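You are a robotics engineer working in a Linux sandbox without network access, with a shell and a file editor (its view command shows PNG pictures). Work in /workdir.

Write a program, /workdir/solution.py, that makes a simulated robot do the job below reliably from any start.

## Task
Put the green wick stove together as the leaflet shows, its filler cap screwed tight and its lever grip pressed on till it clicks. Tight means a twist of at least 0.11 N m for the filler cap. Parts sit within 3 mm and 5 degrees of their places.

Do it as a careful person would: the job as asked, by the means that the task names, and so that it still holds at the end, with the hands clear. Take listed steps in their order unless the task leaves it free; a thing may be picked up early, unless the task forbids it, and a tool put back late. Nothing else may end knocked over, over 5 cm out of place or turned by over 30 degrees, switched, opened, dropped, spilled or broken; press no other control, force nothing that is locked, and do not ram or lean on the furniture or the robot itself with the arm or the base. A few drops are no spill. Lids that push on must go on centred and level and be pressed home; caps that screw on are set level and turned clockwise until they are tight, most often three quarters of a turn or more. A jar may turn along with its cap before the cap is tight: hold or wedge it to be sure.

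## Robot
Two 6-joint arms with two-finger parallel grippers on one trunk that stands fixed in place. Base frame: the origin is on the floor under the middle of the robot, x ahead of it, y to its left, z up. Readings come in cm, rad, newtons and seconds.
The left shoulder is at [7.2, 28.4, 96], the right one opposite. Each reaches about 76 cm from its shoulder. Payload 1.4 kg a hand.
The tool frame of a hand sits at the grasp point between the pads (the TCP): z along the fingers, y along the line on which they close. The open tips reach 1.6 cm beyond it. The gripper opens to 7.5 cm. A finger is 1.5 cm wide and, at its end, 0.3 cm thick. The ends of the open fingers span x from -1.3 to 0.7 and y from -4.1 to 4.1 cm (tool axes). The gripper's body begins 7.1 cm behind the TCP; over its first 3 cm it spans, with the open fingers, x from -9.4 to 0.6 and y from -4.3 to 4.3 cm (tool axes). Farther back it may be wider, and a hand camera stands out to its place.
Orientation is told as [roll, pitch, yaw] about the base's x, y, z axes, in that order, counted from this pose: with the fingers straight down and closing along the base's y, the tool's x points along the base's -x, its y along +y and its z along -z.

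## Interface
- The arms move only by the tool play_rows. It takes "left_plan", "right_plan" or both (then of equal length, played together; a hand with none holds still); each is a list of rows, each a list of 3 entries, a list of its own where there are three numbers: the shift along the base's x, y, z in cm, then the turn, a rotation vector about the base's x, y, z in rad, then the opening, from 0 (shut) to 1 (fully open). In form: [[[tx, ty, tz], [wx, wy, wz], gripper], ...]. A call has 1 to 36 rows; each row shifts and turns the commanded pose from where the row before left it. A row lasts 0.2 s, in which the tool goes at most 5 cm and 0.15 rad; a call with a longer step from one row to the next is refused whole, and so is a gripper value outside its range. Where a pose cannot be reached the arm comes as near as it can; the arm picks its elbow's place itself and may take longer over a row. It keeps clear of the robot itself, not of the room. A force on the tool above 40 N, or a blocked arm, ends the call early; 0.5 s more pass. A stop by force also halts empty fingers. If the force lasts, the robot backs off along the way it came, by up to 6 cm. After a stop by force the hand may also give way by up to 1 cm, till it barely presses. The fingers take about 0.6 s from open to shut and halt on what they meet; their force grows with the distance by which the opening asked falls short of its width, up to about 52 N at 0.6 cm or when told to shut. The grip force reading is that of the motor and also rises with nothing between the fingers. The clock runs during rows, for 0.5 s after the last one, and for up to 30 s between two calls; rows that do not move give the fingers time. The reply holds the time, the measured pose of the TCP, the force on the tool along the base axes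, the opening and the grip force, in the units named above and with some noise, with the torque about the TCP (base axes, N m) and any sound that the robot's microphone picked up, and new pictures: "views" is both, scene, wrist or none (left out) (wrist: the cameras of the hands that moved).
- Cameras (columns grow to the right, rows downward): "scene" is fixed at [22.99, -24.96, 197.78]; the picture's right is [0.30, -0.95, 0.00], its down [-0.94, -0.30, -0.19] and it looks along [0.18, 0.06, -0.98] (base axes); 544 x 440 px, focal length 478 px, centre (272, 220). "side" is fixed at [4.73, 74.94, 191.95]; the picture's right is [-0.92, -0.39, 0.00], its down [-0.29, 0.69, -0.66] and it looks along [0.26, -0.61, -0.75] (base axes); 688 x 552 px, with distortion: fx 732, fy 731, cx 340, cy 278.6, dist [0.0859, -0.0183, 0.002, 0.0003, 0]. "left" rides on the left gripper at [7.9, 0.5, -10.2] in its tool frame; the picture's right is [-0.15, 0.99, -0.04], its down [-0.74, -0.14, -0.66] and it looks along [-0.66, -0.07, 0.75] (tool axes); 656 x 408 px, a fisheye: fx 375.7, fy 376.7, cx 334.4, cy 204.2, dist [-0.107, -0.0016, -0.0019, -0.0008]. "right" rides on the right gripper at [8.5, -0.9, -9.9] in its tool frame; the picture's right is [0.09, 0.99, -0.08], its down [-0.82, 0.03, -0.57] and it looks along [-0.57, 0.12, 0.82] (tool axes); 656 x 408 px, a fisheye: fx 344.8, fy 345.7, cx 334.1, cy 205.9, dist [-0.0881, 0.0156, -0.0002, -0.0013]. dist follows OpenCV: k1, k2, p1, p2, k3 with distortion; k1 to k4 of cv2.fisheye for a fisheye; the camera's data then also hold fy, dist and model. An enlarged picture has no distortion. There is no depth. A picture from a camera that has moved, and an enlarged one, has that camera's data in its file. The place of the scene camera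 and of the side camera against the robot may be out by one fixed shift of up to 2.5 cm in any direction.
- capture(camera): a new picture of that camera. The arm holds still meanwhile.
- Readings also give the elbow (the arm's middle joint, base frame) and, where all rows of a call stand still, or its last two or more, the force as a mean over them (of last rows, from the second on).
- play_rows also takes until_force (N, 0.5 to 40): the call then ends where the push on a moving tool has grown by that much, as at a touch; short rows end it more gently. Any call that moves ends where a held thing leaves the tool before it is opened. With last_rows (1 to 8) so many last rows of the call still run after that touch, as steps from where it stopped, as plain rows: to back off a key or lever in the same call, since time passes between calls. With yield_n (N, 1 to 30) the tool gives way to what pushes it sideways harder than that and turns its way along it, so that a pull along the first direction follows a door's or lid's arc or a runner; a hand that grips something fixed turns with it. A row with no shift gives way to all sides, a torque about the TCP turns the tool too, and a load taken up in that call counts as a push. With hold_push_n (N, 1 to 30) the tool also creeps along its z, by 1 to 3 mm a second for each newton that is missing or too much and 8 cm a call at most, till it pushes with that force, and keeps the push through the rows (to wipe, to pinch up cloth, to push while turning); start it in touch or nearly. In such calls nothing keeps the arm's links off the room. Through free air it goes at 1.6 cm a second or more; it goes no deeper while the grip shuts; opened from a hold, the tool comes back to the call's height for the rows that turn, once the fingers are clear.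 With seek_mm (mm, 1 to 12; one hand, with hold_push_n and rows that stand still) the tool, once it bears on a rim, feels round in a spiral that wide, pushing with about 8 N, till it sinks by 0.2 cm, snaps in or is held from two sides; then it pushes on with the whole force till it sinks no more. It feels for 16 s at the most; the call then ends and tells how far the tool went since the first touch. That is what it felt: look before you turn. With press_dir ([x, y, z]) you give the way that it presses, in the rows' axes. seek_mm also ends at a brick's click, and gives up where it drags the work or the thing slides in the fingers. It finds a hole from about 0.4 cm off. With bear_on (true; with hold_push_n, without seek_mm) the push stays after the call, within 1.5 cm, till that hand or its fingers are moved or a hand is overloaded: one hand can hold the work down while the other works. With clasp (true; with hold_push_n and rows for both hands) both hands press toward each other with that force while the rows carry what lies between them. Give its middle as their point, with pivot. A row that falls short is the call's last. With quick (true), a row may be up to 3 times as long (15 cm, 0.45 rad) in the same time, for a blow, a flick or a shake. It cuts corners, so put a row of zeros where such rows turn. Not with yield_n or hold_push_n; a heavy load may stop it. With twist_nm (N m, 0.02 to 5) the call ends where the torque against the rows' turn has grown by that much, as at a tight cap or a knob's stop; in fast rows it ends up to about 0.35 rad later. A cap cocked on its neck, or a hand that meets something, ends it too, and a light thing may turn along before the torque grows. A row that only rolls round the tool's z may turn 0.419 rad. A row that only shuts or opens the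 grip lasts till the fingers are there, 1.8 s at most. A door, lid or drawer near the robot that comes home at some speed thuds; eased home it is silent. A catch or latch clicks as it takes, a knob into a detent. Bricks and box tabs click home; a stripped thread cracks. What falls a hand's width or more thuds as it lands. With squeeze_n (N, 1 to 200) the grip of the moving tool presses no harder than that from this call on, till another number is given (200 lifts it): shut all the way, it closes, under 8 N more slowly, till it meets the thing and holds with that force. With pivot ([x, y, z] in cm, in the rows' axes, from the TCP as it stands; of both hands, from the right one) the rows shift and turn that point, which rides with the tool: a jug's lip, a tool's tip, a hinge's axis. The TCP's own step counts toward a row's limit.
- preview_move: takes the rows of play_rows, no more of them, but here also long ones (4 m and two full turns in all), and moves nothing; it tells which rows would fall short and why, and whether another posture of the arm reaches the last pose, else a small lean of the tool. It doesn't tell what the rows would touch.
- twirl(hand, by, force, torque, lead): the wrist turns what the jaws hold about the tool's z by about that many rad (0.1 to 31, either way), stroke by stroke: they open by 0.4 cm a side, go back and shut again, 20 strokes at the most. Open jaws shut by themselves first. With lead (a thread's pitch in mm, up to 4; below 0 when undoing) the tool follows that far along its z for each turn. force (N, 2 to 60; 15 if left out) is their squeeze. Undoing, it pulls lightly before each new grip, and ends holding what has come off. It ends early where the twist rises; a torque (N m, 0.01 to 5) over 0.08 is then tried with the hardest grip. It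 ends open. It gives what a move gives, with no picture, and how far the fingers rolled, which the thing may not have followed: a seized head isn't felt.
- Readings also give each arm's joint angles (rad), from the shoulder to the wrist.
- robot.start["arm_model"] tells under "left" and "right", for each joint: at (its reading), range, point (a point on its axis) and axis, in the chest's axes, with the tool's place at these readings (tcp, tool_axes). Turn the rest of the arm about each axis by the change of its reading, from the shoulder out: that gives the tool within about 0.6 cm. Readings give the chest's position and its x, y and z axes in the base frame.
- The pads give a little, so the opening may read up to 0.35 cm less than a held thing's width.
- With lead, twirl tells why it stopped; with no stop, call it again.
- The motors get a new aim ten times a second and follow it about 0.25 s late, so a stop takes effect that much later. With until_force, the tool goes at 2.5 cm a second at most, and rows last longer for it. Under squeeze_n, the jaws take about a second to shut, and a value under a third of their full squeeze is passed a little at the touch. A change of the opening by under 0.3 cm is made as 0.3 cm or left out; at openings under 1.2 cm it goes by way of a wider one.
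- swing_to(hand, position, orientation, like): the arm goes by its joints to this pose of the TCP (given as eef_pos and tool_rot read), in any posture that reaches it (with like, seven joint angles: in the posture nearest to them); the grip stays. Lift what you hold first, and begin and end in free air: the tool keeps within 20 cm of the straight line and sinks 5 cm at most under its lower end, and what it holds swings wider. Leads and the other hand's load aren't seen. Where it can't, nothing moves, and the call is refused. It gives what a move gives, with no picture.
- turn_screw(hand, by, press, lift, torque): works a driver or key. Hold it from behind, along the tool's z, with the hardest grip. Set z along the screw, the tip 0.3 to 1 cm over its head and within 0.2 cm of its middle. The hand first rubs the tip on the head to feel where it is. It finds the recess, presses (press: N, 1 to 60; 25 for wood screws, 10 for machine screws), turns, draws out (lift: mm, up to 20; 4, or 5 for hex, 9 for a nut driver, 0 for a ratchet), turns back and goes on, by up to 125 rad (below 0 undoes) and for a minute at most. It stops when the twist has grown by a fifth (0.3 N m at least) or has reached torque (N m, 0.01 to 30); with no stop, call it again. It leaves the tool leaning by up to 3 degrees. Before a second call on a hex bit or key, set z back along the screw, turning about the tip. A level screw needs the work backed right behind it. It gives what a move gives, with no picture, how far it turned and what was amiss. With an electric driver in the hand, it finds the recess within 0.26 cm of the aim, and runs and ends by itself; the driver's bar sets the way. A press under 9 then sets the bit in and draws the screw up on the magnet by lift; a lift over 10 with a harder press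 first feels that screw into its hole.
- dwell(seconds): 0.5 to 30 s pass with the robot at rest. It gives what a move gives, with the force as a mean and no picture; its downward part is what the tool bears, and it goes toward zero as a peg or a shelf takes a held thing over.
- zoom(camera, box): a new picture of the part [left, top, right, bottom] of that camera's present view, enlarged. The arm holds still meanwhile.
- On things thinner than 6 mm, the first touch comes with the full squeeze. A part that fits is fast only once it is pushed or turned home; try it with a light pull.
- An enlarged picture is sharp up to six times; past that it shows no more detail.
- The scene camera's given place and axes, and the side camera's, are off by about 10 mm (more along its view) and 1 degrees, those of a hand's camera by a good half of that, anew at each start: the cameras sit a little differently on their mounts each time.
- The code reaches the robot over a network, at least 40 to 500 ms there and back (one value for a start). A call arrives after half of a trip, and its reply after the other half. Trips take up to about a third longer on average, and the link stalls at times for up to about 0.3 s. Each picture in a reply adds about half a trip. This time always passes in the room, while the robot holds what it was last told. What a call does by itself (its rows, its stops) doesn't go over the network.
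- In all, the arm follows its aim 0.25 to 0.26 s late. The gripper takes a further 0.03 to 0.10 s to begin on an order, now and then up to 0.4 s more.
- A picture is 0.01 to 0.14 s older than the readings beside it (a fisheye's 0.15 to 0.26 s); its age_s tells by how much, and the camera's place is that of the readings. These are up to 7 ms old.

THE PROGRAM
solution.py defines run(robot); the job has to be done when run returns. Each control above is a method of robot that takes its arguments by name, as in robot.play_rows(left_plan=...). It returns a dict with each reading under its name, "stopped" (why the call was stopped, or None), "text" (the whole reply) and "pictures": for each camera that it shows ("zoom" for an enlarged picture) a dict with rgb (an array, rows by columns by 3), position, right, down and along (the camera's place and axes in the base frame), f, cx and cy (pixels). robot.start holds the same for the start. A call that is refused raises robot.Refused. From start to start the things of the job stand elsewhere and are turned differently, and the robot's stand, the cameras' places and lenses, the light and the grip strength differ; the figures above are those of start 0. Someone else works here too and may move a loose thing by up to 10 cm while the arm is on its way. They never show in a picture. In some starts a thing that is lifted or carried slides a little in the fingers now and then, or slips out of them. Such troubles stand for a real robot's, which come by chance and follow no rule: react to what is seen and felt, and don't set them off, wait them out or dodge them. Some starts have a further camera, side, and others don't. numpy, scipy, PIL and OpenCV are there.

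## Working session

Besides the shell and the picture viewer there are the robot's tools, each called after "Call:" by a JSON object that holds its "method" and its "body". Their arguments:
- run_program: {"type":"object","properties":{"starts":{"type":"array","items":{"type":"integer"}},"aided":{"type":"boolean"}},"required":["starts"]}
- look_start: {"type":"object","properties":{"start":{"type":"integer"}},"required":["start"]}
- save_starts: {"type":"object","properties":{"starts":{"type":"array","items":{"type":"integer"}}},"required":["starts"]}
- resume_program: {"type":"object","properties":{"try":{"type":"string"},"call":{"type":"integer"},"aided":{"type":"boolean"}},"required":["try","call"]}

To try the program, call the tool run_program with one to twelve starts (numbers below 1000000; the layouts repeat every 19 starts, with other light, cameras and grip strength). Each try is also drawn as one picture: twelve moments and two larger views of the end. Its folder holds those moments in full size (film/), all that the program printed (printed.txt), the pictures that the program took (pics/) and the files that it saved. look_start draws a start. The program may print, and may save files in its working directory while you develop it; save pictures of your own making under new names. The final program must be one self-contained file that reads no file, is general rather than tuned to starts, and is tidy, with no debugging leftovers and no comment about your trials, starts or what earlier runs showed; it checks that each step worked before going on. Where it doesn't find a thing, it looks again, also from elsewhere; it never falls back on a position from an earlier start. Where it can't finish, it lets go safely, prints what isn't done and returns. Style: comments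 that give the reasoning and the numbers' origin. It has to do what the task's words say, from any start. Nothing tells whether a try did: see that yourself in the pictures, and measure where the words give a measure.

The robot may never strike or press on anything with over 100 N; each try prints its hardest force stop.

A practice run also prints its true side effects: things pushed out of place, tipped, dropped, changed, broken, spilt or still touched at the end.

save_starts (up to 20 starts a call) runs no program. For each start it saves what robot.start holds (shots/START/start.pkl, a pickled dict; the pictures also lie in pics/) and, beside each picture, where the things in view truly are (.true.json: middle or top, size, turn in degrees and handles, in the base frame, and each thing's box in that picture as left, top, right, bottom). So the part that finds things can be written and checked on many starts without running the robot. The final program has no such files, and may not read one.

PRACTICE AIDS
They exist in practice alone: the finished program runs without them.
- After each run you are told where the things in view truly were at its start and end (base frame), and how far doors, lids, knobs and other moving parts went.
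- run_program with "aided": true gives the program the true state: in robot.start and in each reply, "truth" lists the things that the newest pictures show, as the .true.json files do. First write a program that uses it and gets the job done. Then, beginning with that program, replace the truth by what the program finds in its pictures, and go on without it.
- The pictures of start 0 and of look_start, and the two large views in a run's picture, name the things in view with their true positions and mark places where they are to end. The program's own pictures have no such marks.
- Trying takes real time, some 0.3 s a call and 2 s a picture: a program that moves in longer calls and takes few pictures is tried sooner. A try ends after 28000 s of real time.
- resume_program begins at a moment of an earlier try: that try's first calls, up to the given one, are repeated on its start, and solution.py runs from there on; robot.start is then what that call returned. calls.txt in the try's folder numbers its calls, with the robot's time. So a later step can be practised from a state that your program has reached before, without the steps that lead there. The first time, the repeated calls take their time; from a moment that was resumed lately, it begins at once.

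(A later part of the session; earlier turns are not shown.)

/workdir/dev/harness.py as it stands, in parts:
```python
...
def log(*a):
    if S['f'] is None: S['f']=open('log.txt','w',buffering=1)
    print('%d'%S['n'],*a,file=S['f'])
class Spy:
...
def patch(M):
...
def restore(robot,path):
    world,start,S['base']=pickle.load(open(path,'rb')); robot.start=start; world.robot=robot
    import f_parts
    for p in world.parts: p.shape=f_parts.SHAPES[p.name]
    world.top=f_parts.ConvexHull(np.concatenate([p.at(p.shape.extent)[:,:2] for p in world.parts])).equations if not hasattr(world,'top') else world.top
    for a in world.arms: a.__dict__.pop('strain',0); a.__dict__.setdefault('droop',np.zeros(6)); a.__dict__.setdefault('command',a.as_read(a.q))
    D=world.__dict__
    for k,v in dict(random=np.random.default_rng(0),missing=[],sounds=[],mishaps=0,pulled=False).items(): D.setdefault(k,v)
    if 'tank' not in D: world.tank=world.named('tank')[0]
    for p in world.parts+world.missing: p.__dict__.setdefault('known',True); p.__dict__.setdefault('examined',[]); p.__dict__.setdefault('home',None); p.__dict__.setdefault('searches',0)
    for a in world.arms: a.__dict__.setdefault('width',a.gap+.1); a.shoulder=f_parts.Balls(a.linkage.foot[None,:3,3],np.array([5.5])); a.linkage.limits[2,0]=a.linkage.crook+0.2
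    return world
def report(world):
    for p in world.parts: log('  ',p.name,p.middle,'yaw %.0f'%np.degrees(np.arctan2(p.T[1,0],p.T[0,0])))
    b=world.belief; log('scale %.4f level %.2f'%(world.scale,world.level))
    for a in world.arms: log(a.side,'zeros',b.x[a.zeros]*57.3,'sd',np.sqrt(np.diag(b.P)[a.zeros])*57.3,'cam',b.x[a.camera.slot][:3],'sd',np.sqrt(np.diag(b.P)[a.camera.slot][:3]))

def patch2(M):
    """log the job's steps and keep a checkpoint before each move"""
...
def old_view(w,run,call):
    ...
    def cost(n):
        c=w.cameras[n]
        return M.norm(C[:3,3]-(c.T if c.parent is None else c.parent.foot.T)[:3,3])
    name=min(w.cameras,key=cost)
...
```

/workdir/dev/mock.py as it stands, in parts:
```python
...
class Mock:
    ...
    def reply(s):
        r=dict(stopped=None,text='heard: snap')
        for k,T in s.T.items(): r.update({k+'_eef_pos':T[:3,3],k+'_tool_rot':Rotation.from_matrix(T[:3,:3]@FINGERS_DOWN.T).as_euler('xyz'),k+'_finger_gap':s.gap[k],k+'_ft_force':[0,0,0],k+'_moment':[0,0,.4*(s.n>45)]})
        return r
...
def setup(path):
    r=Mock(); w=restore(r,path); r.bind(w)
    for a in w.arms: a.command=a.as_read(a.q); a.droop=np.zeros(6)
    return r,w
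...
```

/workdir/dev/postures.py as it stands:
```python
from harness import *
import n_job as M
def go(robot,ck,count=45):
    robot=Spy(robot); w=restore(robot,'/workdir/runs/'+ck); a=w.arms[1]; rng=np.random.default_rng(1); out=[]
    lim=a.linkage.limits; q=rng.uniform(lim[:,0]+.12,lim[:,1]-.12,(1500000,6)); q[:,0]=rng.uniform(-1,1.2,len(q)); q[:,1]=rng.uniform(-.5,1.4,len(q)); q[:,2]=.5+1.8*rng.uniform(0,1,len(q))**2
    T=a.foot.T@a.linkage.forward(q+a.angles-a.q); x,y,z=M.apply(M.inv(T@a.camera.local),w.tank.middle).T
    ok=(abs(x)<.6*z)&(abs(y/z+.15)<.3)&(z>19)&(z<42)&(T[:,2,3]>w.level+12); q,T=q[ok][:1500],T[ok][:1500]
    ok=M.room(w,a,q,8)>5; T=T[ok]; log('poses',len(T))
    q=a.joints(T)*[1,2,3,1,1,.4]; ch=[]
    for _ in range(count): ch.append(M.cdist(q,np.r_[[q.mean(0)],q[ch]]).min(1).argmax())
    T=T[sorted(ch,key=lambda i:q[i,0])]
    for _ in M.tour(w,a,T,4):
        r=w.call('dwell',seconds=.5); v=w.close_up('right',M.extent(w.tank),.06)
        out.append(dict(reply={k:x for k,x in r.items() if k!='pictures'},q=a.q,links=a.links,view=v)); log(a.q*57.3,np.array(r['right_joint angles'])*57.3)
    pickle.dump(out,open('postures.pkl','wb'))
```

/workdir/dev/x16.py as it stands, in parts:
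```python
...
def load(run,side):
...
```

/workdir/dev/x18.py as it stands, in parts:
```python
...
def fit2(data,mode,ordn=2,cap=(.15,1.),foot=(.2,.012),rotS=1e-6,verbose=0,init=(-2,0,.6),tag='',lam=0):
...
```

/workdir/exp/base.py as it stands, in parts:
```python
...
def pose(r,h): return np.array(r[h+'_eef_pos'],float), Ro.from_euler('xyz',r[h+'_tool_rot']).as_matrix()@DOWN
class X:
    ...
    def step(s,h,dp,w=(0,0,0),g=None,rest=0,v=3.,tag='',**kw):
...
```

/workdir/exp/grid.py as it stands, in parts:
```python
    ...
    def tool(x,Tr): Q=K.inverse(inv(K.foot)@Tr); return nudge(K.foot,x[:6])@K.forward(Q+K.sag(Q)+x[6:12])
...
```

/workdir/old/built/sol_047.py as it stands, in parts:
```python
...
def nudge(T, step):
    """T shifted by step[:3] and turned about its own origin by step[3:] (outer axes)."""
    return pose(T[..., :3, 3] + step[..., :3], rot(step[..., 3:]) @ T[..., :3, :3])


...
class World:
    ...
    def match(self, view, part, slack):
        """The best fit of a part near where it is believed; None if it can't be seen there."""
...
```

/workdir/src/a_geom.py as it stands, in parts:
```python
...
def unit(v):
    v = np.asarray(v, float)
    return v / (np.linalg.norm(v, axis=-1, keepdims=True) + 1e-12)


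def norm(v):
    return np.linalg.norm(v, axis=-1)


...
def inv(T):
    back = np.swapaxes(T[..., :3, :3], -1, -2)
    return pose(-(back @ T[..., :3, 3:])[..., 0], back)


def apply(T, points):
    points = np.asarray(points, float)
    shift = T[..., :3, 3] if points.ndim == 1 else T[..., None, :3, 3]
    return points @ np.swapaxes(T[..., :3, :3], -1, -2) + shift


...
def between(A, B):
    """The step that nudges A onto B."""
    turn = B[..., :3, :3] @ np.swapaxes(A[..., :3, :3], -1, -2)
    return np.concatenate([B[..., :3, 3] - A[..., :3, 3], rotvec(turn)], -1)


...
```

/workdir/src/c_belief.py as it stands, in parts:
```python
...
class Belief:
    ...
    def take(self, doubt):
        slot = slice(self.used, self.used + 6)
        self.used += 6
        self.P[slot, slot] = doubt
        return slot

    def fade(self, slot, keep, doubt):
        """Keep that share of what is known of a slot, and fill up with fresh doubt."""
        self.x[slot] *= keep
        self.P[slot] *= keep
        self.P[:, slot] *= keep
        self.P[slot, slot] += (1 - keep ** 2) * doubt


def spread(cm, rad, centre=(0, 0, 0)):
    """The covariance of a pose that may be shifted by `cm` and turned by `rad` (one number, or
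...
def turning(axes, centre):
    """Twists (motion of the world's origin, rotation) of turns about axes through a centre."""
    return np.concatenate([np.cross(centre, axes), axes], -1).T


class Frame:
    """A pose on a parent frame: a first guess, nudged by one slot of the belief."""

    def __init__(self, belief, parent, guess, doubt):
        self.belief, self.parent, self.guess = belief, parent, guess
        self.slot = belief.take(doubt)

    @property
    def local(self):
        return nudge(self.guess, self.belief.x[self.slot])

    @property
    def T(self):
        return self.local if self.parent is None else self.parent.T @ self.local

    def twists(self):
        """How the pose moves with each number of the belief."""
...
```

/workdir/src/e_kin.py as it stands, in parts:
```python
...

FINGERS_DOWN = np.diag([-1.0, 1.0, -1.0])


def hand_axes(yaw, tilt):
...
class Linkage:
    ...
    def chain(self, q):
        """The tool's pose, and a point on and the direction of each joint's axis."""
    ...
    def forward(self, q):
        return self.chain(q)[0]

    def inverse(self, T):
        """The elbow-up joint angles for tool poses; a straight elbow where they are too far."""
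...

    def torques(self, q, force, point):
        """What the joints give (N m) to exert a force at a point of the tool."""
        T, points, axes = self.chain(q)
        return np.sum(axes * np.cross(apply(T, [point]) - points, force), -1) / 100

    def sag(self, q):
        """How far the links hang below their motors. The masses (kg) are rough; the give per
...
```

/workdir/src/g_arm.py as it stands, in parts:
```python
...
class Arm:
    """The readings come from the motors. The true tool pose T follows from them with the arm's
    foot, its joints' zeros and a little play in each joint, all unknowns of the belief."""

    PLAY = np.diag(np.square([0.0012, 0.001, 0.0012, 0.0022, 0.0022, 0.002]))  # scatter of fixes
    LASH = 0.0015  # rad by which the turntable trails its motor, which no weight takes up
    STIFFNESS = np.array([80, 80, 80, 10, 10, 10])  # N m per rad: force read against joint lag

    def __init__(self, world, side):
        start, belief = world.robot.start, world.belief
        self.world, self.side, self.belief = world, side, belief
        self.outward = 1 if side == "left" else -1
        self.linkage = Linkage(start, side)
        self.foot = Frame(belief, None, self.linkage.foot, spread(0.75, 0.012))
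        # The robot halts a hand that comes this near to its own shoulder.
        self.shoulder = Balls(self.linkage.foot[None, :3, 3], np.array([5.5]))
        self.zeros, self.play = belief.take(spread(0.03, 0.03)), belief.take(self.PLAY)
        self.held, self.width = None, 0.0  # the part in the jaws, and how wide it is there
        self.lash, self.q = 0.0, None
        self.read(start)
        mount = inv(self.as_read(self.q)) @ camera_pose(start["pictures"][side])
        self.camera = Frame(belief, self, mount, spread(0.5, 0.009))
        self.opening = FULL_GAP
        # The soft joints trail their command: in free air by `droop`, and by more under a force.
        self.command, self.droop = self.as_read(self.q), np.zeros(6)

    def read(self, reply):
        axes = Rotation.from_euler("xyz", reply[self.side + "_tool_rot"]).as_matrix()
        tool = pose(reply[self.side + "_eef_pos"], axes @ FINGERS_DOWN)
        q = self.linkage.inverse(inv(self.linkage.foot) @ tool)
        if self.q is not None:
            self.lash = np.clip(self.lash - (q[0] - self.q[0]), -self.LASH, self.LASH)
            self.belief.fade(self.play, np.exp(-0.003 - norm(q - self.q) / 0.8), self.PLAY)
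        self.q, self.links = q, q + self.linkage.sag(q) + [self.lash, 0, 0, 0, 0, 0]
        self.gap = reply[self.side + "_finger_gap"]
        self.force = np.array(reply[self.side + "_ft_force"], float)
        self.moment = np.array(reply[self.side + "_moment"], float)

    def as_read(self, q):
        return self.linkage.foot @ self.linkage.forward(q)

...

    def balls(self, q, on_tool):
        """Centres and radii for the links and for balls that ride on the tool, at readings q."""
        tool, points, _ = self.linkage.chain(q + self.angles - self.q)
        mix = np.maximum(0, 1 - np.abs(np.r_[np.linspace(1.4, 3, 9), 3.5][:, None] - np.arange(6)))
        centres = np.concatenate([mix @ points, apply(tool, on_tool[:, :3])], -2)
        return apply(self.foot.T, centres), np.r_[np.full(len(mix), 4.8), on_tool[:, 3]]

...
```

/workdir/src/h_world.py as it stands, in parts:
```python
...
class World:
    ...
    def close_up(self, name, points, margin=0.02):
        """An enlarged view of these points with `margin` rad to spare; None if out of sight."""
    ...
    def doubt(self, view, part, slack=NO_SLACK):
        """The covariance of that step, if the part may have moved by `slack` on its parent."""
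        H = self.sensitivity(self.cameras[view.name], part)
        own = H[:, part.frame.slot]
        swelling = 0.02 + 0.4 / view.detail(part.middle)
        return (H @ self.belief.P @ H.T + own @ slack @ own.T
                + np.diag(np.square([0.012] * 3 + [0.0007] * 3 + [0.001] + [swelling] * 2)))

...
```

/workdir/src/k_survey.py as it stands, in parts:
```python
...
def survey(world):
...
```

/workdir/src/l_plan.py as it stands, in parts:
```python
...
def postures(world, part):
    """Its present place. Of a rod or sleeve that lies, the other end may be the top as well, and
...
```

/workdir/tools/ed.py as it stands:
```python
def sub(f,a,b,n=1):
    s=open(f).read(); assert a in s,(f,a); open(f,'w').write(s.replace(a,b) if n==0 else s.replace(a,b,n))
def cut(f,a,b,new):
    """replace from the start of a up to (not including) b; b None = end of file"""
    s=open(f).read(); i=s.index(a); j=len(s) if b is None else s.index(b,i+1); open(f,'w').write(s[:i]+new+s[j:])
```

```bash
cd /workdir; diff -rq src old/src_ctx11 -x __pycache__; (cd dev; python mock.py ../runs/034_start86 ../runs/048_start120); python - <<'E'
import sys; sys.path.insert(0,'tools')
from ed import *
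sub('src/c_belief.py',"    return np.concatenate([np.cross(centre, axes), axes], -1).T\n","    return np.swapaxes(np.concatenate([np.cross(centre, axes), axes], -1), -1, -2)\n")
sub('src/c_belief.py',"    def fade(self, slot, keep, doubt):",'''    def tie(self, slot, other, gain):
        """Say that a slot goes along with another one by this matrix, besides its own doubt."""
        self.P[slot] += gain @ self.P[other]
        self.P[:, slot] += self.P[:, other] @ gain.T

    def fade(self, slot, keep, doubt):''')
sub('src/e_kin.py',"FINGERS_DOWN = np.diag([-1.0, 1.0, -1.0])\n","FINGERS_DOWN = np.diag([-1.0, 1.0, -1.0])\nAHEAD = np.array([40.0, 0, 0])  # from an arm's foot; by the cameras, it is read right there to 3 mm\n")
sub('src/e_kin.py',"    def torques(self, q, force, point):",'''    def jacobian(self, q):
        """The twist (motion of the point AHEAD, rotation) that each joint gives the tool."""
        _, points, axes = self.chain(q)
        return turning(axes, points - AHEAD) + 1e-9 * np.eye(6)  # never quite singular

    def torques(self, q, force, point):''')
f='src/g_arm.py'
cut(f,'    """The readings come from the motors.','    PLAY =','''    """The readings come from the motors. The true tool pose T follows from them with the joints'
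    zeros, a little play in each, and a skew (a shift and a turn) of all that the hand reaches.
    These are unknowns of the belief. The skew is made by the joints, and fixes on the tank show
    that they turn for it by SPAN at the most: it fades as the arm gets straight."""

    SPAN = 0.18  # rad
''')
sub(f,"        self.foot = Frame(belief, None, self.linkage.foot, spread(0.75, 0.012))\n","")
sub(f,"        self.zeros, self.play = belief.take(spread(0.03, 0.03)), belief.take(self.PLAY)\n",
"""        # The hand's 2 to 6 degrees come mostly from the wrist.
        self.zeros, self.play = belief.take(spread(0.012, 0.045)), belief.take(self.PLAY)
        self.skew = belief.take(spread(0.3, 0.018))
        ahead = self.linkage.jacobian(self.linkage.inverse(pose(AHEAD, FINGERS_DOWN)))
        belief.tie(self.skew, self.zeros, -ahead * np.repeat([1, 0], 3)[:, None])
""")
sub(f,"""        self.q, self.links = q, q + self.linkage.sag(q) + [self.lash, 0, 0, 0, 0, 0]
        self.gap = reply[self.side + "_finger_gap"]
""","""        self.q, self.gap = q, reply[self.side + "_finger_gap"]
""")
cut(f,"    @property\n    def angles(self):","    def balls(",'''    def offsets(self, q):
        """By how much the joints truly lie beyond these readings."""
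        x = self.belief.x
        turns = np.linalg.inv(self.linkage.jacobian(q)) @ x[self.skew]
        return (turns / np.maximum(norm(turns) / self.SPAN, 1)[..., None] + self.linkage.sag(q)
                + x[self.zeros] + x[self.play] + [self.lash, 0, 0, 0, 0, 0])

    @property
    def T(self):
        return self.as_read(self.q + self.offsets(self.q))

    def twists(self):
        J, foot = np.zeros((6, len(self.belief.x))), self.linkage.foot
        _, points, axes = self.linkage.chain(self.q + self.offsets(self.q))
        J[:, self.play] = J[:, self.zeros] = turning(axes @ foot[:3, :3].T, apply(foot, points))
        rates = np.linalg.inv(self.linkage.jacobian(self.q))
        turns = rates @ self.belief.x[self.skew]
        if norm(turns) > self.SPAN:
            rates = (rates - np.outer(unit(turns), unit(turns) @ rates)) * self.SPAN / norm(turns)
        J[:, self.skew] = J[:, self.zeros] @ rates
        return J

    def joints(self, T):
        """The readings at which the tool truly is at T."""
        angles = self.linkage.inverse(inv(self.linkage.foot) @ T)
        q = self.q
        for _ in range(4):
            q = angles - self.offsets(q)
        return q

    def leeway(self, T):
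        """Radians left to the nearest limit, for the joints as read and for the true elbow."""
        angles = self.linkage.inverse(inv(self.linkage.foot) @ T)
        leeway = np.array(np.minimum(angles[..., 2] - self.linkage.limits[2, 0],
                                     self.linkage.leeway(angles) + 0.3))  # no offset is greater
        near = leeway > 0
        leeway[near] = np.minimum(leeway[near], self.linkage.leeway(self.joints(T[near])))
        return leeway

''')
sub(f,"self.linkage.chain(q + self.angles - self.q)","self.linkage.chain(q + self.offsets(q))")
sub(f,"apply(self.foot.T, centres)","apply(self.linkage.foot, centres)")
h='dev/harness.py'
sub(h,"    D=world.__dict__\n","""    for a in world.arms:
        if not hasattr(a,'skew'):
            a.skew=a.foot.slot; A=np.eye(6); A[:3,3:]=np.cross(np.eye(3),[40,0,0]).T; b=world.belief; b.x[a.skew]=A@b.x[a.skew]; b.P[a.skew]=A@b.P[a.skew]; b.P[:,a.skew]=b.P[:,a.skew]@A.T
    D=world.__dict__
""")
sub(h,"c.parent.foot.T","c.parent.linkage.foot")
sub(h,"'cam',b.x[a.camera.slot][:3]","'skew',b.x[a.skew]*[1,1,1,57,57,57],'cam',b.x[a.camera.slot][:3]")
E
grep -n "leeway(" src/*.py | cut -c1-160; cd dev;  python mock.py ../runs/034_start86 ../runs/048_start120
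```

```text
The grip has clicked at 3 N.
The cap is tight at 0.40 N m.
86 34s 2272rows gri:l>/0.52
The grip has clicked at 3 N.
The cap is tight at 0.40 N m.
20 32s 2343rows spr:l>/0.66 rin:l>/0.57 sta:r/0.52
src/e_kin.py:71:    def leeway(self, q):
src/g_arm.py:122:    def leeway(self, T):
src/g_arm.py:126:                                     self.linkage.leeway(angles) + 0.3))  # no offset is greater
src/g_arm.py:128:        leeway[near] = np.minimum(leeway[near], self.linkage.leeway(self.joints(T[near])))
src/j_route.py:108:    poses = poses[np.minimum.accumulate(arm.leeway(poses)) >= min(arm.leeway(arm.T), 0.02) - 0.01]
src/j_route.py:141:    poses = poses[arm.leeway(poses) > 0.15][:400]
src/l_plan.py:71:    leeway = np.minimum(arm.leeway(tools), arm.leeway(shifted(tools, rise * UP))) + 0.04 * taken
src/l_plan.py:272:    fine = (giver.leeway(offers) > 0.25) & on_table(world, places) & (toward > 0.4)
src/l_plan.py:275:        merit = worth * np.minimum(taker.leeway(tools).min(0) / 0.15 - 1, 1)
src/m_handle.py:73:    return turned if arm.leeway(turned) > 2 * LEEWAY else shifted(aim, step[2] * UP)
src/m_handle.py:120:    fine = (arm.leeway(poses) > LEEWAY) & (free > free[0] - 0.25) | (rises == 0)
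src/m_handle.py:174:              * (arm.leeway(shifted(tools, 2 * way)) > LEEWAY) for arm in world.arms]
src/m_handle.py:241:        if arm.leeway(poses).min() > LEEWAY and room(world, arm, arm.joints(poses), 1).min() > 0.1:
The grip has clicked at 3 N.
The cap is tight at 0.40 N m.
86 40s 2262rows gri:l>/0.52
The grip has clicked at 3 N.
The cap is tight at 0.40 N m.
20 32s 2363rows spr:l>/0.65 rin:l>/0.56 sta:r/0.52
```

```bash
cd /workdir; python - <<'E'
import sys; sys.path.insert(0,'tools')
from ed import *
cut('src/g_arm.py','        angles = self.linkage.inverse(inv(self.linkage.foot) @ T)\n        leeway =','    def balls(','''        elbow = self.linkage.inverse(inv(self.linkage.foot) @ T)[..., 2]
        return np.minimum(self.linkage.leeway(self.joints(T)), elbow - self.linkage.limits[2, 0])

''')
p='dev/postures.py'
sub(p,"def go(robot,ck,count=45):\n    robot=Spy(robot); w=restore(robot,'/workdir/runs/'+ck); a=w.arms[1];","def go(robot,side,count=30):\n    patch(M); patch2(M); robot=Spy(robot); w=M.World(robot); M.survey(w); a=w.arms[side=='right'];")
sub(p,"T=a.foot.T@a.linkage.forward(q+a.angles-a.q)","q[:,0]*=-a.outward; T=a.as_read(q+a.offsets(q))")
sub(p,"(1500000,6)","(500000,6)"); sub(p,"lim[:,0]+.12,lim[:,1]-.12","lim[:,0]+.07,lim[:,1]-.07")
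sub(p,"w.close_up('right'","w.close_up(side"); sub(p,"links=a.links,view=v)); log(a.q*57.3,np.array(r['right_joint angles'])*57.3)","view=v,lash=a.lash)); log('POSTURE',np.round(a.q*57.3),a.lead*57.3,a.offsets(a.q)*57.3)")
E
cd dev; python - <<'E'
from mock import *
r,w=setup('../runs/048_start123/ck_survey.pkl'); a=w.arms[1]; b=w.belief
b.x[a.zeros]=np.radians([.53,.19,.04,-5.61,.53,-1.29]); b.x[a.skew]=[-2.19,-.12,.9,*np.radians([.07,-.91,-.53])]
for k in (1,-1,1.5):
    x=b.x.copy(); b.x[a.zeros]*=k; b.x[a.skew]*=k
    lim=a.linkage.limits; q=np.random.default_rng(0).uniform(lim[:,0]+.08,lim[:,1]-.08,(40000,6)); T=a.as_read(q+a.offsets(q)); ok=(T[:,0,3]>20)&(T[:,2,2]<.3)&(T[:,2,3]>70)&(abs(q[:,0])<1.4)&(a.leeway(T)>.08); T=T[ok]
    q2=a.joints(T); e=between(T,a.as_read(q2+a.offsets(q2))); print(len(T),np.percentile(norm(e[:,:3])*10,[50,90,99,100]),'mm',np.percentile(norm(e[:,3:])*57.3,[50,90,99,100]),np.round(q[ok][norm(e[:,:3]).argmax()]*57.3)); b.x=x
# Jacobian check
for qq in ([-.2,1.1,.6,.9,.6,.8],[0,.3,1.7,.9,.1,.8]):
    a.q=np.array(qq); J=a.twists(); T=a.T; worst=0
    for i in np.r_[a.skew,a.zeros]:
        b.x[i]+=1e-6; e=between(T,a.T)/1e-6; b.x[i]-=1e-6; e[:3]-=np.cross(e[3:],T[:3,3]); worst=max(worst,norm(e-J[:,i]))
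    print('jac',worst)
w2=World(r); a=w2.arms[1]; print(np.sqrt(np.diag(w2.belief.P)[a.skew]))
E
python mock.py ../runs/034_start86; cd ..; cat > solution.py <<'E'
import sys,os; sys.path.insert(0,'/workdir/dev')
from postures import go
def run(robot): go(robot,{'67':'left','45':'left'}.get(os.getcwd().split('start')[-1],'right'))
E
```

```text
6719 [0.01 0.07 0.42 6.7 ] mm [0.   0.01 0.04 1.57] [ -5. -52. 101.  46. -47. -84.]
7213 [ 0.01  0.07  0.46 14.01] mm [0.   0.01 0.05 1.15] [ 15. -33.  61.  48.  25.  25.]
6624 [ 0.02  0.12  0.65 15.25] mm [0.   0.01 0.05 1.91] [ -1. -50. 106.  55.  24. -39.]
jac 0.0002120525275394946
jac 2.267417292675801e-05
[1.15 0.96 0.63 0.02 0.02 0.02]
The grip has clicked at 3 N.
The cap is tight at 0.40 N m.
86 44s 2262rows gri:l>/0.52
```

Call:
{"method": "run_program", "body": {"starts": [67,56,120,38]}}

```text
start 67: the program ran to its end; ended at 413 s after 176 calls; force stops 0; side effects: none; picture: runs/051_start67/film.png
truly, at the start (base frame, cm): stove tank middle [41.8, -10.6, 78.8], turned -100.0 degrees; stove wick middle [29.9, -57.7, 79.8], turned -34.0 degrees; stove wick middle [29.6, -54.1, 79.8], turned 142.0 degrees; stove wick middle [29.2, -50.6, 79.8], turned 6.0 degrees; stove wick middle [28.9, -47.1, 79.8], turned -9.0 degrees; stove wick middle [26.0, -58.1, 79.8], turned -20.0 degrees; stove wick middle [25.6, -54.5, 79.8], turned -171.0 degrees; stove wick middle [25.3, -51.0, 79.8], turned 47.0 degrees; stove wick middle [24.9, -47.5, 79.8], turned 84.0 degrees; narrow burner sleeve middle [42.5, 30.9, 77.7], turned -77.0 degrees; wide burner sleeve middle [35.4, -33.3, 78.2], turned 26.0 degrees; heat shield middle [61.1, -33.0, 78.7], turned -168.0 degrees; flame spreader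 middle [23.4, -29.5, 75.2], turned 111.0 degrees; stove post middle [28.4, 6.6, 81.5], turned 107.0 degrees; stove post middle [27.6, 11.0, 81.5], turned -143.0 degrees; stove post middle [26.8, 15.3, 81.5], turned 144.0 degrees
truly, at the end (base frame, cm): stove tank middle [41.8, -10.6, 78.8], turned -100.0 degrees; stove wick middle [29.9, -57.7, 79.8], turned -34.0 degrees; stove wick middle [29.6, -54.1, 79.8], turned 142.0 degrees; stove wick middle [29.2, -50.6, 79.8], turned 6.0 degrees; stove wick middle [28.9, -47.1, 79.8], turned -9.0 degrees; stove wick middle [26.0, -58.1, 79.8], turned -20.0 degrees; stove wick middle [25.6, -54.5, 79.8], turned -171.0 degrees; stove wick middle [25.3, -51.0, 79.8], turned 47.0 degrees; stove wick middle [24.9, -47.5, 79.8], turned 84.0 degrees; narrow burner sleeve middle [42.5, 30.9, 77.7], turned -77.0 degrees; wide burner sleeve middle [35.4, -33.3, 78.2], turned 26.0 degrees; heat shield middle [61.1, -33.0, 78.7], turned -168.0 degrees; flame spreader middle [23.4, -29.5, 75.2], turned 111.0 degrees; stove post middle [28.4, 6.6, 81.5], turned 107.0 degrees; stove post middle [27.6, 11.0, 81.5], turned -143.0 degrees; stove post middle [26.8, 15.3, 81.5], turned 144.0 degrees

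start 56: the program ran to its end; ended at 459 s after 181 calls; force stops 0; side effects: none; picture: runs/051_start56/film.png
truly, at the start (base frame, cm): stove tank middle [45.8, -23.9, 79.9], turned -91.0 degrees; stove wick middle [26.7, -5.8, 80.9], turned 73.0 degrees; stove wick middle [26.4, -9.3, 80.9], turned 115.0 degrees; stove wick middle [30.6, -6.2, 80.9], turned -145.0 degrees; stove wick middle [26.0, -12.8, 80.9], turned -36.0 degrees; stove wick middle [30.7, -66.3, 80.9], turned 133.0 degrees; stove wick middle [30.2, -9.7, 80.9], turned -55.0 degrees; stove wick middle [29.9, -13.2, 80.9], turned -139.0 degrees; stove wick middle [29.8, -70.6, 80.9], turned 25.0 degrees; narrow burner sleeve middle [36.0, 27.4, 78.9], turned 165.0 degrees; wide burner sleeve middle [31.2, -51.0, 79.3], turned 120.0 degrees; heat shield middle [63.6, -44.4, 79.8], turned 157.0 degrees; flame spreader middle [23.5, 19.3, 76.4], turned -65.0 degrees; stove post middle [31.6, -62.0, 82.6], turned 14.0 degrees; stove post middle [25.6, -16.3, 82.6], turned -19.0 degrees; stove post middle [29.5, -16.7, 82.6], turned -41.0 degrees
truly, at the end (base frame, cm): stove tank middle [45.8, -23.9, 79.9], turned -91.0 degrees; stove wick middle [26.7, -5.8, 80.9], turned 73.0 degrees; stove wick middle [26.4, -9.3, 80.9], turned 115.0 degrees; stove wick middle [30.6, -6.2, 80.9], turned -145.0 degrees; stove wick middle [26.0, -12.8, 80.9], turned -36.0 degrees; stove wick middle [30.7, -66.3, 80.9], turned 133.0 degrees; stove wick middle [30.2, -9.7, 80.9], turned -55.0 degrees; stove wick middle [29.9, -13.2, 80.9], turned -139.0 degrees; stove wick middle [29.8, -70.6, 80.9], turned 25.0 degrees; narrow burner sleeve middle [36.0, 27.4, 78.9], turned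 165.0 degrees; wide burner sleeve middle [31.2, -51.0, 79.3], turned 120.0 degrees; heat shield middle [63.6, -44.4, 79.8], turned 157.0 degrees; flame spreader middle [23.5, 19.3, 76.4], turned -65.0 degrees; stove post middle [31.6, -62.0, 82.6], turned 14.0 degrees; stove post middle [25.6, -16.3, 82.6], turned -19.0 degrees; stove post middle [29.5, -16.7, 82.6], turned -41.0 degrees

start 120: the program ran to its end; ended at 421 s after 177 calls; force stops 0; side effects: none; picture: runs/051_start120/film.png
truly, at the start (base frame, cm): stove tank middle [60.9, -7.7, 78.1], turned -80.0 degrees; stove wick middle [40.6, 21.7, 79.1], turned 171.0 degrees; stove wick middle [40.9, 18.2, 79.1], turned -69.0 degrees; stove wick middle [41.3, 14.7, 79.1], turned 148.0 degrees; stove wick middle [41.7, 11.2, 79.1], turned -87.0 degrees; stove wick middle [44.5, 22.1, 79.1], turned 86.0 degrees; stove wick middle [44.8, 18.6, 79.1], turned 156.0 degrees; stove wick middle [45.2, 15.1, 79.1], turned -41.0 degrees; stove wick middle [45.6, 11.6, 79.1], turned -97.0 degrees; narrow burner sleeve middle [67.0, 40.0, 77.1], turned -72.0 degrees; wide burner sleeve middle [68.0, -37.2, 77.6], turned -106.0 degrees; heat shield middle [50.0, -36.2, 78.0], turned -38.0 degrees; flame spreader middle [41.5, 37.6, 74.6], turned 109.0 degrees; stove post middle [47.2, -45.7, 80.9], turned 150.0 degrees; stove post middle [46.2, -50.1, 80.9], turned -135.0 degrees; stove post middle [45.3, -54.4, 80.9], turned -76.0 degrees
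truly, at the end (base frame, cm): stove tank middle [60.9, -7.7, 78.1], turned -80.0 degrees; stove wick middle [40.6, 21.7, 79.1], turned 171.0 degrees; stove wick middle [40.9, 18.2, 79.1], turned -69.0 degrees; stove wick middle [41.3, 14.7, 79.1], turned 148.0 degrees; stove wick middle [41.7, 11.2, 79.1], turned -87.0 degrees; stove wick middle [44.5, 22.1, 79.1], turned 86.0 degrees; stove wick middle [44.8, 18.6, 79.1], turned 156.0 degrees; stove wick middle [45.2, 15.1, 79.1], turned -41.0 degrees; stove wick middle [45.6, 11.6, 79.1], turned -97.0 degrees; narrow burner sleeve middle [67.0, 40.0, 77.1], turned -72.0 degrees; wide burner sleeve middle [68.0, -37.2, 77.6], turned -106.0 degrees; heat shield middle [50.0, -36.2, 78.0], turned -38.0 degrees; flame spreader middle [41.5, 37.6, 74.6], turned 109.0 degrees; stove post middle [47.2, -45.7, 80.9], turned 150.0 degrees; stove post middle [46.2, -50.1, 80.9], turned -135.0 degrees; stove post middle [45.3, -54.4, 80.9], turned -76.0 degrees

start 38: the program ran to its end; ended at 419 s after 176 calls; force stops 0; side effects: none; picture: runs/051_start38/film.png
truly, at the start (base frame, cm): stove tank middle [50.5, -11.5, 79.2], turned -81.0 degrees; stove wick middle [28.0, 4.2, 80.1], turned 105.0 degrees; stove wick middle [40.4, -59.6, 80.1], turned 179.0 degrees; stove wick middle [39.8, -56.3, 80.1], turned 44.0 degrees; stove wick middle [39.1, -53.0, 80.1], turned -53.0 degrees; stove wick middle [37.4, -63.7, 80.1], turned 39.0 degrees; stove wick middle [27.9, 8.4, 80.1], turned -17.0 degrees; stove wick middle [36.1, -57.1, 80.1], turned 74.0 degrees; stove wick middle [28.1, 0.0, 80.1], turned -172.0 degrees; narrow burner sleeve middle [44.0, 29.2, 78.2], turned 163.0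 degrees; wide burner sleeve middle [59.2, -40.3, 78.6], turned -24.0 degrees; heat shield middle [30.2, -42.5, 79.1], turned 149.0 degrees; flame spreader middle [30.3, 15.9, 75.8], turned 24.0 degrees; stove post middle [35.4, -53.7, 81.8], turned -132.0 degrees; stove post middle [36.8, -60.4, 81.8], turned -91.0 degrees; stove post middle [41.1, -62.9, 81.8], turned -69.0 degrees
truly, at the end (base frame, cm): stove tank middle [50.5, -11.5, 79.2], turned -81.0 degrees; stove wick middle [28.0, 4.2, 80.1], turned 105.0 degrees; stove wick middle [40.4, -59.6, 80.1], turned 179.0 degrees; stove wick middle [39.8, -56.3, 80.1], turned 44.0 degrees; stove wick middle [39.1, -53.0, 80.1], turned -53.0 degrees; stove wick middle [37.4, -63.7, 80.1], turned 39.0 degrees; stove wick middle [27.9, 8.4, 80.1], turned -17.0 degrees; stove wick middle [36.1, -57.1, 80.1], turned 74.0 degrees; stove wick middle [28.1, 0.0, 80.1], turned -172.0 degrees; narrow burner sleeve middle [44.0, 29.2, 78.2], turned 163.0 degrees; wide burner sleeve middle [59.2, -40.3, 78.6], turned -24.0 degrees; heat shield middle [30.2, -42.5, 79.1], turned 149.0 degrees; flame spreader middle [30.3, 15.9, 75.8], turned 24.0 degrees; stove post middle [35.4, -53.7, 81.8], turned -132.0 degrees; stove post middle [36.8, -60.4, 81.8], turned -91.0 degrees; stove post middle [41.1, -62.9, 81.8], turned -69.0 degrees
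```

```bash
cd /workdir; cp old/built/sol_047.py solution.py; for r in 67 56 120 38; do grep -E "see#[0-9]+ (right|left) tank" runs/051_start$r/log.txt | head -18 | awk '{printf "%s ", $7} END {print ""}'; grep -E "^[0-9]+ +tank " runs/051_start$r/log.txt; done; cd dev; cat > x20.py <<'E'
import sys,pickle
from harness import *
import n_job as M
class R: pass
import x16
for st,side in (('67','left'),('56','right'),('120','right'),('38','right')):
  run='051_start'+st; out=[]; pred=[]
  for i,o in enumerate(pickle.load(open(f'/workdir/runs/{run}/postures.pkl','rb'))):
    w=restore(R(),f'/workdir/runs/{run}/ck_survey.pkl'); a=w.arms[side=='right']; a.q,a.lash=o['q'],o['lash']; w.belief.fade(a.play,0,a.PLAY); v=o['view']
    fit=w.match(v,w.tank,M.spread(.9,.02))
    if fit is None or fit.support<.62: continue
    T=M.nudge(w.tank.T,fit.step[:6]); pred.append((M.norm(M.between(a.T,w.tank.T@M.inv(T)@a.T)[:3]),np.round(a.q*57.3)))
    out.append(dict(c=i,side=side,q=a.q+[a.lash,0,0,0,0,0],rel=M.inv(T)@v.T,info=fit.information,sup=fit.support,tank=w.tank.T))
  pickle.dump(out,open(f'/workdir/tmp/fix_{run}.pkl','wb')); pred.sort(key=lambda p:-p[0]); print(st,len(out),'TCP error median %.2f'%pred[len(pred)//2][0],*[('%.2f'%e,q) for e,q in pred[:3]])
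E
python x20.py | sed 's/  */ /g; s/\[ /[/g; s/array//g'; sed -i 's/a.foot.T/L.foot/' x16.py; python - <<'E' | sed 's/  */ /g; s/\[ /[/g; s/ foot \[[^]]*\]//'
from x18 import *
k=dict(rotS=.02,foot=(1e-5,1e-7),init=(0,0,0))
for st,side in (('67','left'),('56','right'),('120','right'),('38','right')):
    d=load('051_start'+st,side); k['init']=d[0].belief.x[d[0].skew][:3]
    for cap in ((9,1e-6),(.18,1e-6),(.07,1.)): fit2(d,'read',cap=cap,tag=st,**k)
E
```

```text
0.85 0.86 0.87 0.86 0.85 0.87 0.89 0.86 0.84 0.81 0.94 0.87 0.88 0.93 0.89 0.91 0.89 0.90 
80    tank [ 41.8  -10.69  78.66] yaw 80
0.88 0.81 0.90 0.77 0.85 0.86 0.87 0.86 0.87 0.85 0.89 0.82 0.91 0.88 0.91 0.89 0.85 0.89 
84    tank [ 45.97 -23.72  79.69] yaw 90
0.81 0.79 0.73 0.78 0.81 0.88 0.82 0.80 0.79 0.74 0.87 0.88 0.78 0.90 0.85 0.89 0.82 0.89 
81    tank [61.01 -7.98 78.12] yaw 100
0.82 0.90 0.90 0.78 0.85 0.87 0.85 0.87 0.86 0.84 0.91 0.89 0.86 0.90 0.89 0.88 0.87 0.88 
82    tank [ 50.61 -11.54  79.02] yaw 99
67 30 TCP error median 0.11 ('0.44', ([-5., 66., 29., 73., 74., -80.])) ('0.30', ([-54., 39., 34., 57., 1., -110.])) ('0.25', ([-61., 21., 115., -21., -28., -89.]))
56 30 TCP error median 0.08 ('0.32', ([62., 41., 83., 78., 79., -33.])) ('0.25', ([57., 22., 106., 31., 53., 105.])) ('0.23', ([69., 23., 121., -16., 78., 109.]))
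120 30 TCP error median 0.09 ('0.41', ([64., 67., 34., 61., 84., -54.])) ('0.28', ([23., 60., 36., 43., 1., -110.])) ('0.17', ([49., 27., 99., -3., 53., 108.]))
38 30 TCP error median 0.10 ('1.15', ([3., 54., 28., 66., -31., -109.])) ('0.71', ([-25., 67., 43., 79., -73., 83.])) ('0.62', ([-5., 40., 34., 80., -33., 102.]))
67 read 2 c/n 7.18 z [0.1 0.46 0.38 3.98 1.49 -1.56] s [1.73 0.09 0.12 0.16 -1.13 0.12] cap 9.000 tank [41.59 -12.67 73.29]
67 read 2 c/n 2.33 z [-0.31 0.34 0.44 3.96 1.47 -1.53] s [1.62 1.19 0.48 0.22 -1.1 0.89] cap 0.180 tank [41.69 -11.97 73.73]
67 read 2 c/n 2.35 z [-0.31 0.32 0.46 3.96 1.47 -1.53] s [1.68 1.2 0.51 0.23 -1.1 0.85] cap 0.191 tank [41.7 -11.95 73.77]
56 read 2 c/n 6.91 z [0.07 -0.12 -0.08 -4.7 0.12 -5.11] s [-1.38 0.05 1. -0.47 0.01 0.08] cap 9.000 tank [46.25 -25.92 75.55]
56 read 2 c/n 1.81 z [0.41 -0.15 -0.03 -4.72 0.11 -5.13] s [-1.77 -0.25 0.31 -0.5 0.07 -0.85] cap 0.180 tank [45.91 -25.88 74.87]
56 read 2 c/n 1.82 z [0.42 -0.15 -0.02 -4.73 0.1 -5.13] s [-1.86 -0.25 0.33 -0.5 0.05 -0.88] cap 0.191 tank [45.82 -25.88 74.88]
120 read 2 c/n 3.08 z [-0.04 0.15 0.27 2.51 0.45 -1.41] s [1.58 0.08 0.06 0.07 -0.92 -0.14] cap 9.000 tank [61.73 -9.56 72.85]
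120 read 2 c/n 1.59 z [-0.21 0.1 0.29 2.5 0.48 -1.45] s [1.09 0.41 0.49 0.12 -0.86 0.15] cap 0.180 tank [61.23 -9.33 73.3 ]
120 read 2 c/n 1.61 z [-0.21 0.1 0.3 2.49 0.47 -1.45] s [1.13 0.42 0.51 0.12 -0.86 0.15] cap 0.194 tank [61.26 -9.32 73.32]
38 read 2 c/n 11.21 z [-0.06 0.13 -0.47 4.84 -0.49 2.9 ] s [1.95 -0.67 -0.1 0.09 -0.6 0.37] cap 9.000 tank [50.86 -13.34 74.39]
38 read 2 c/n 2.24 z [0.69 0.13 -0.33 4.66 -0.5 2.88] s [1.58 -1.83 0.31 0.13 -0.59 -1.83] cap 0.180 tank [50.92 -13.82 74.75]
38 read 2 c/n 2.05 z [0.81 0.14 -0.27 4.6 -0.51 2.88] s [1.78 -1.97 0.26 0.14 -0.61 -1.93] cap 0.211 tank [51.09 -13.88 74.68]
```

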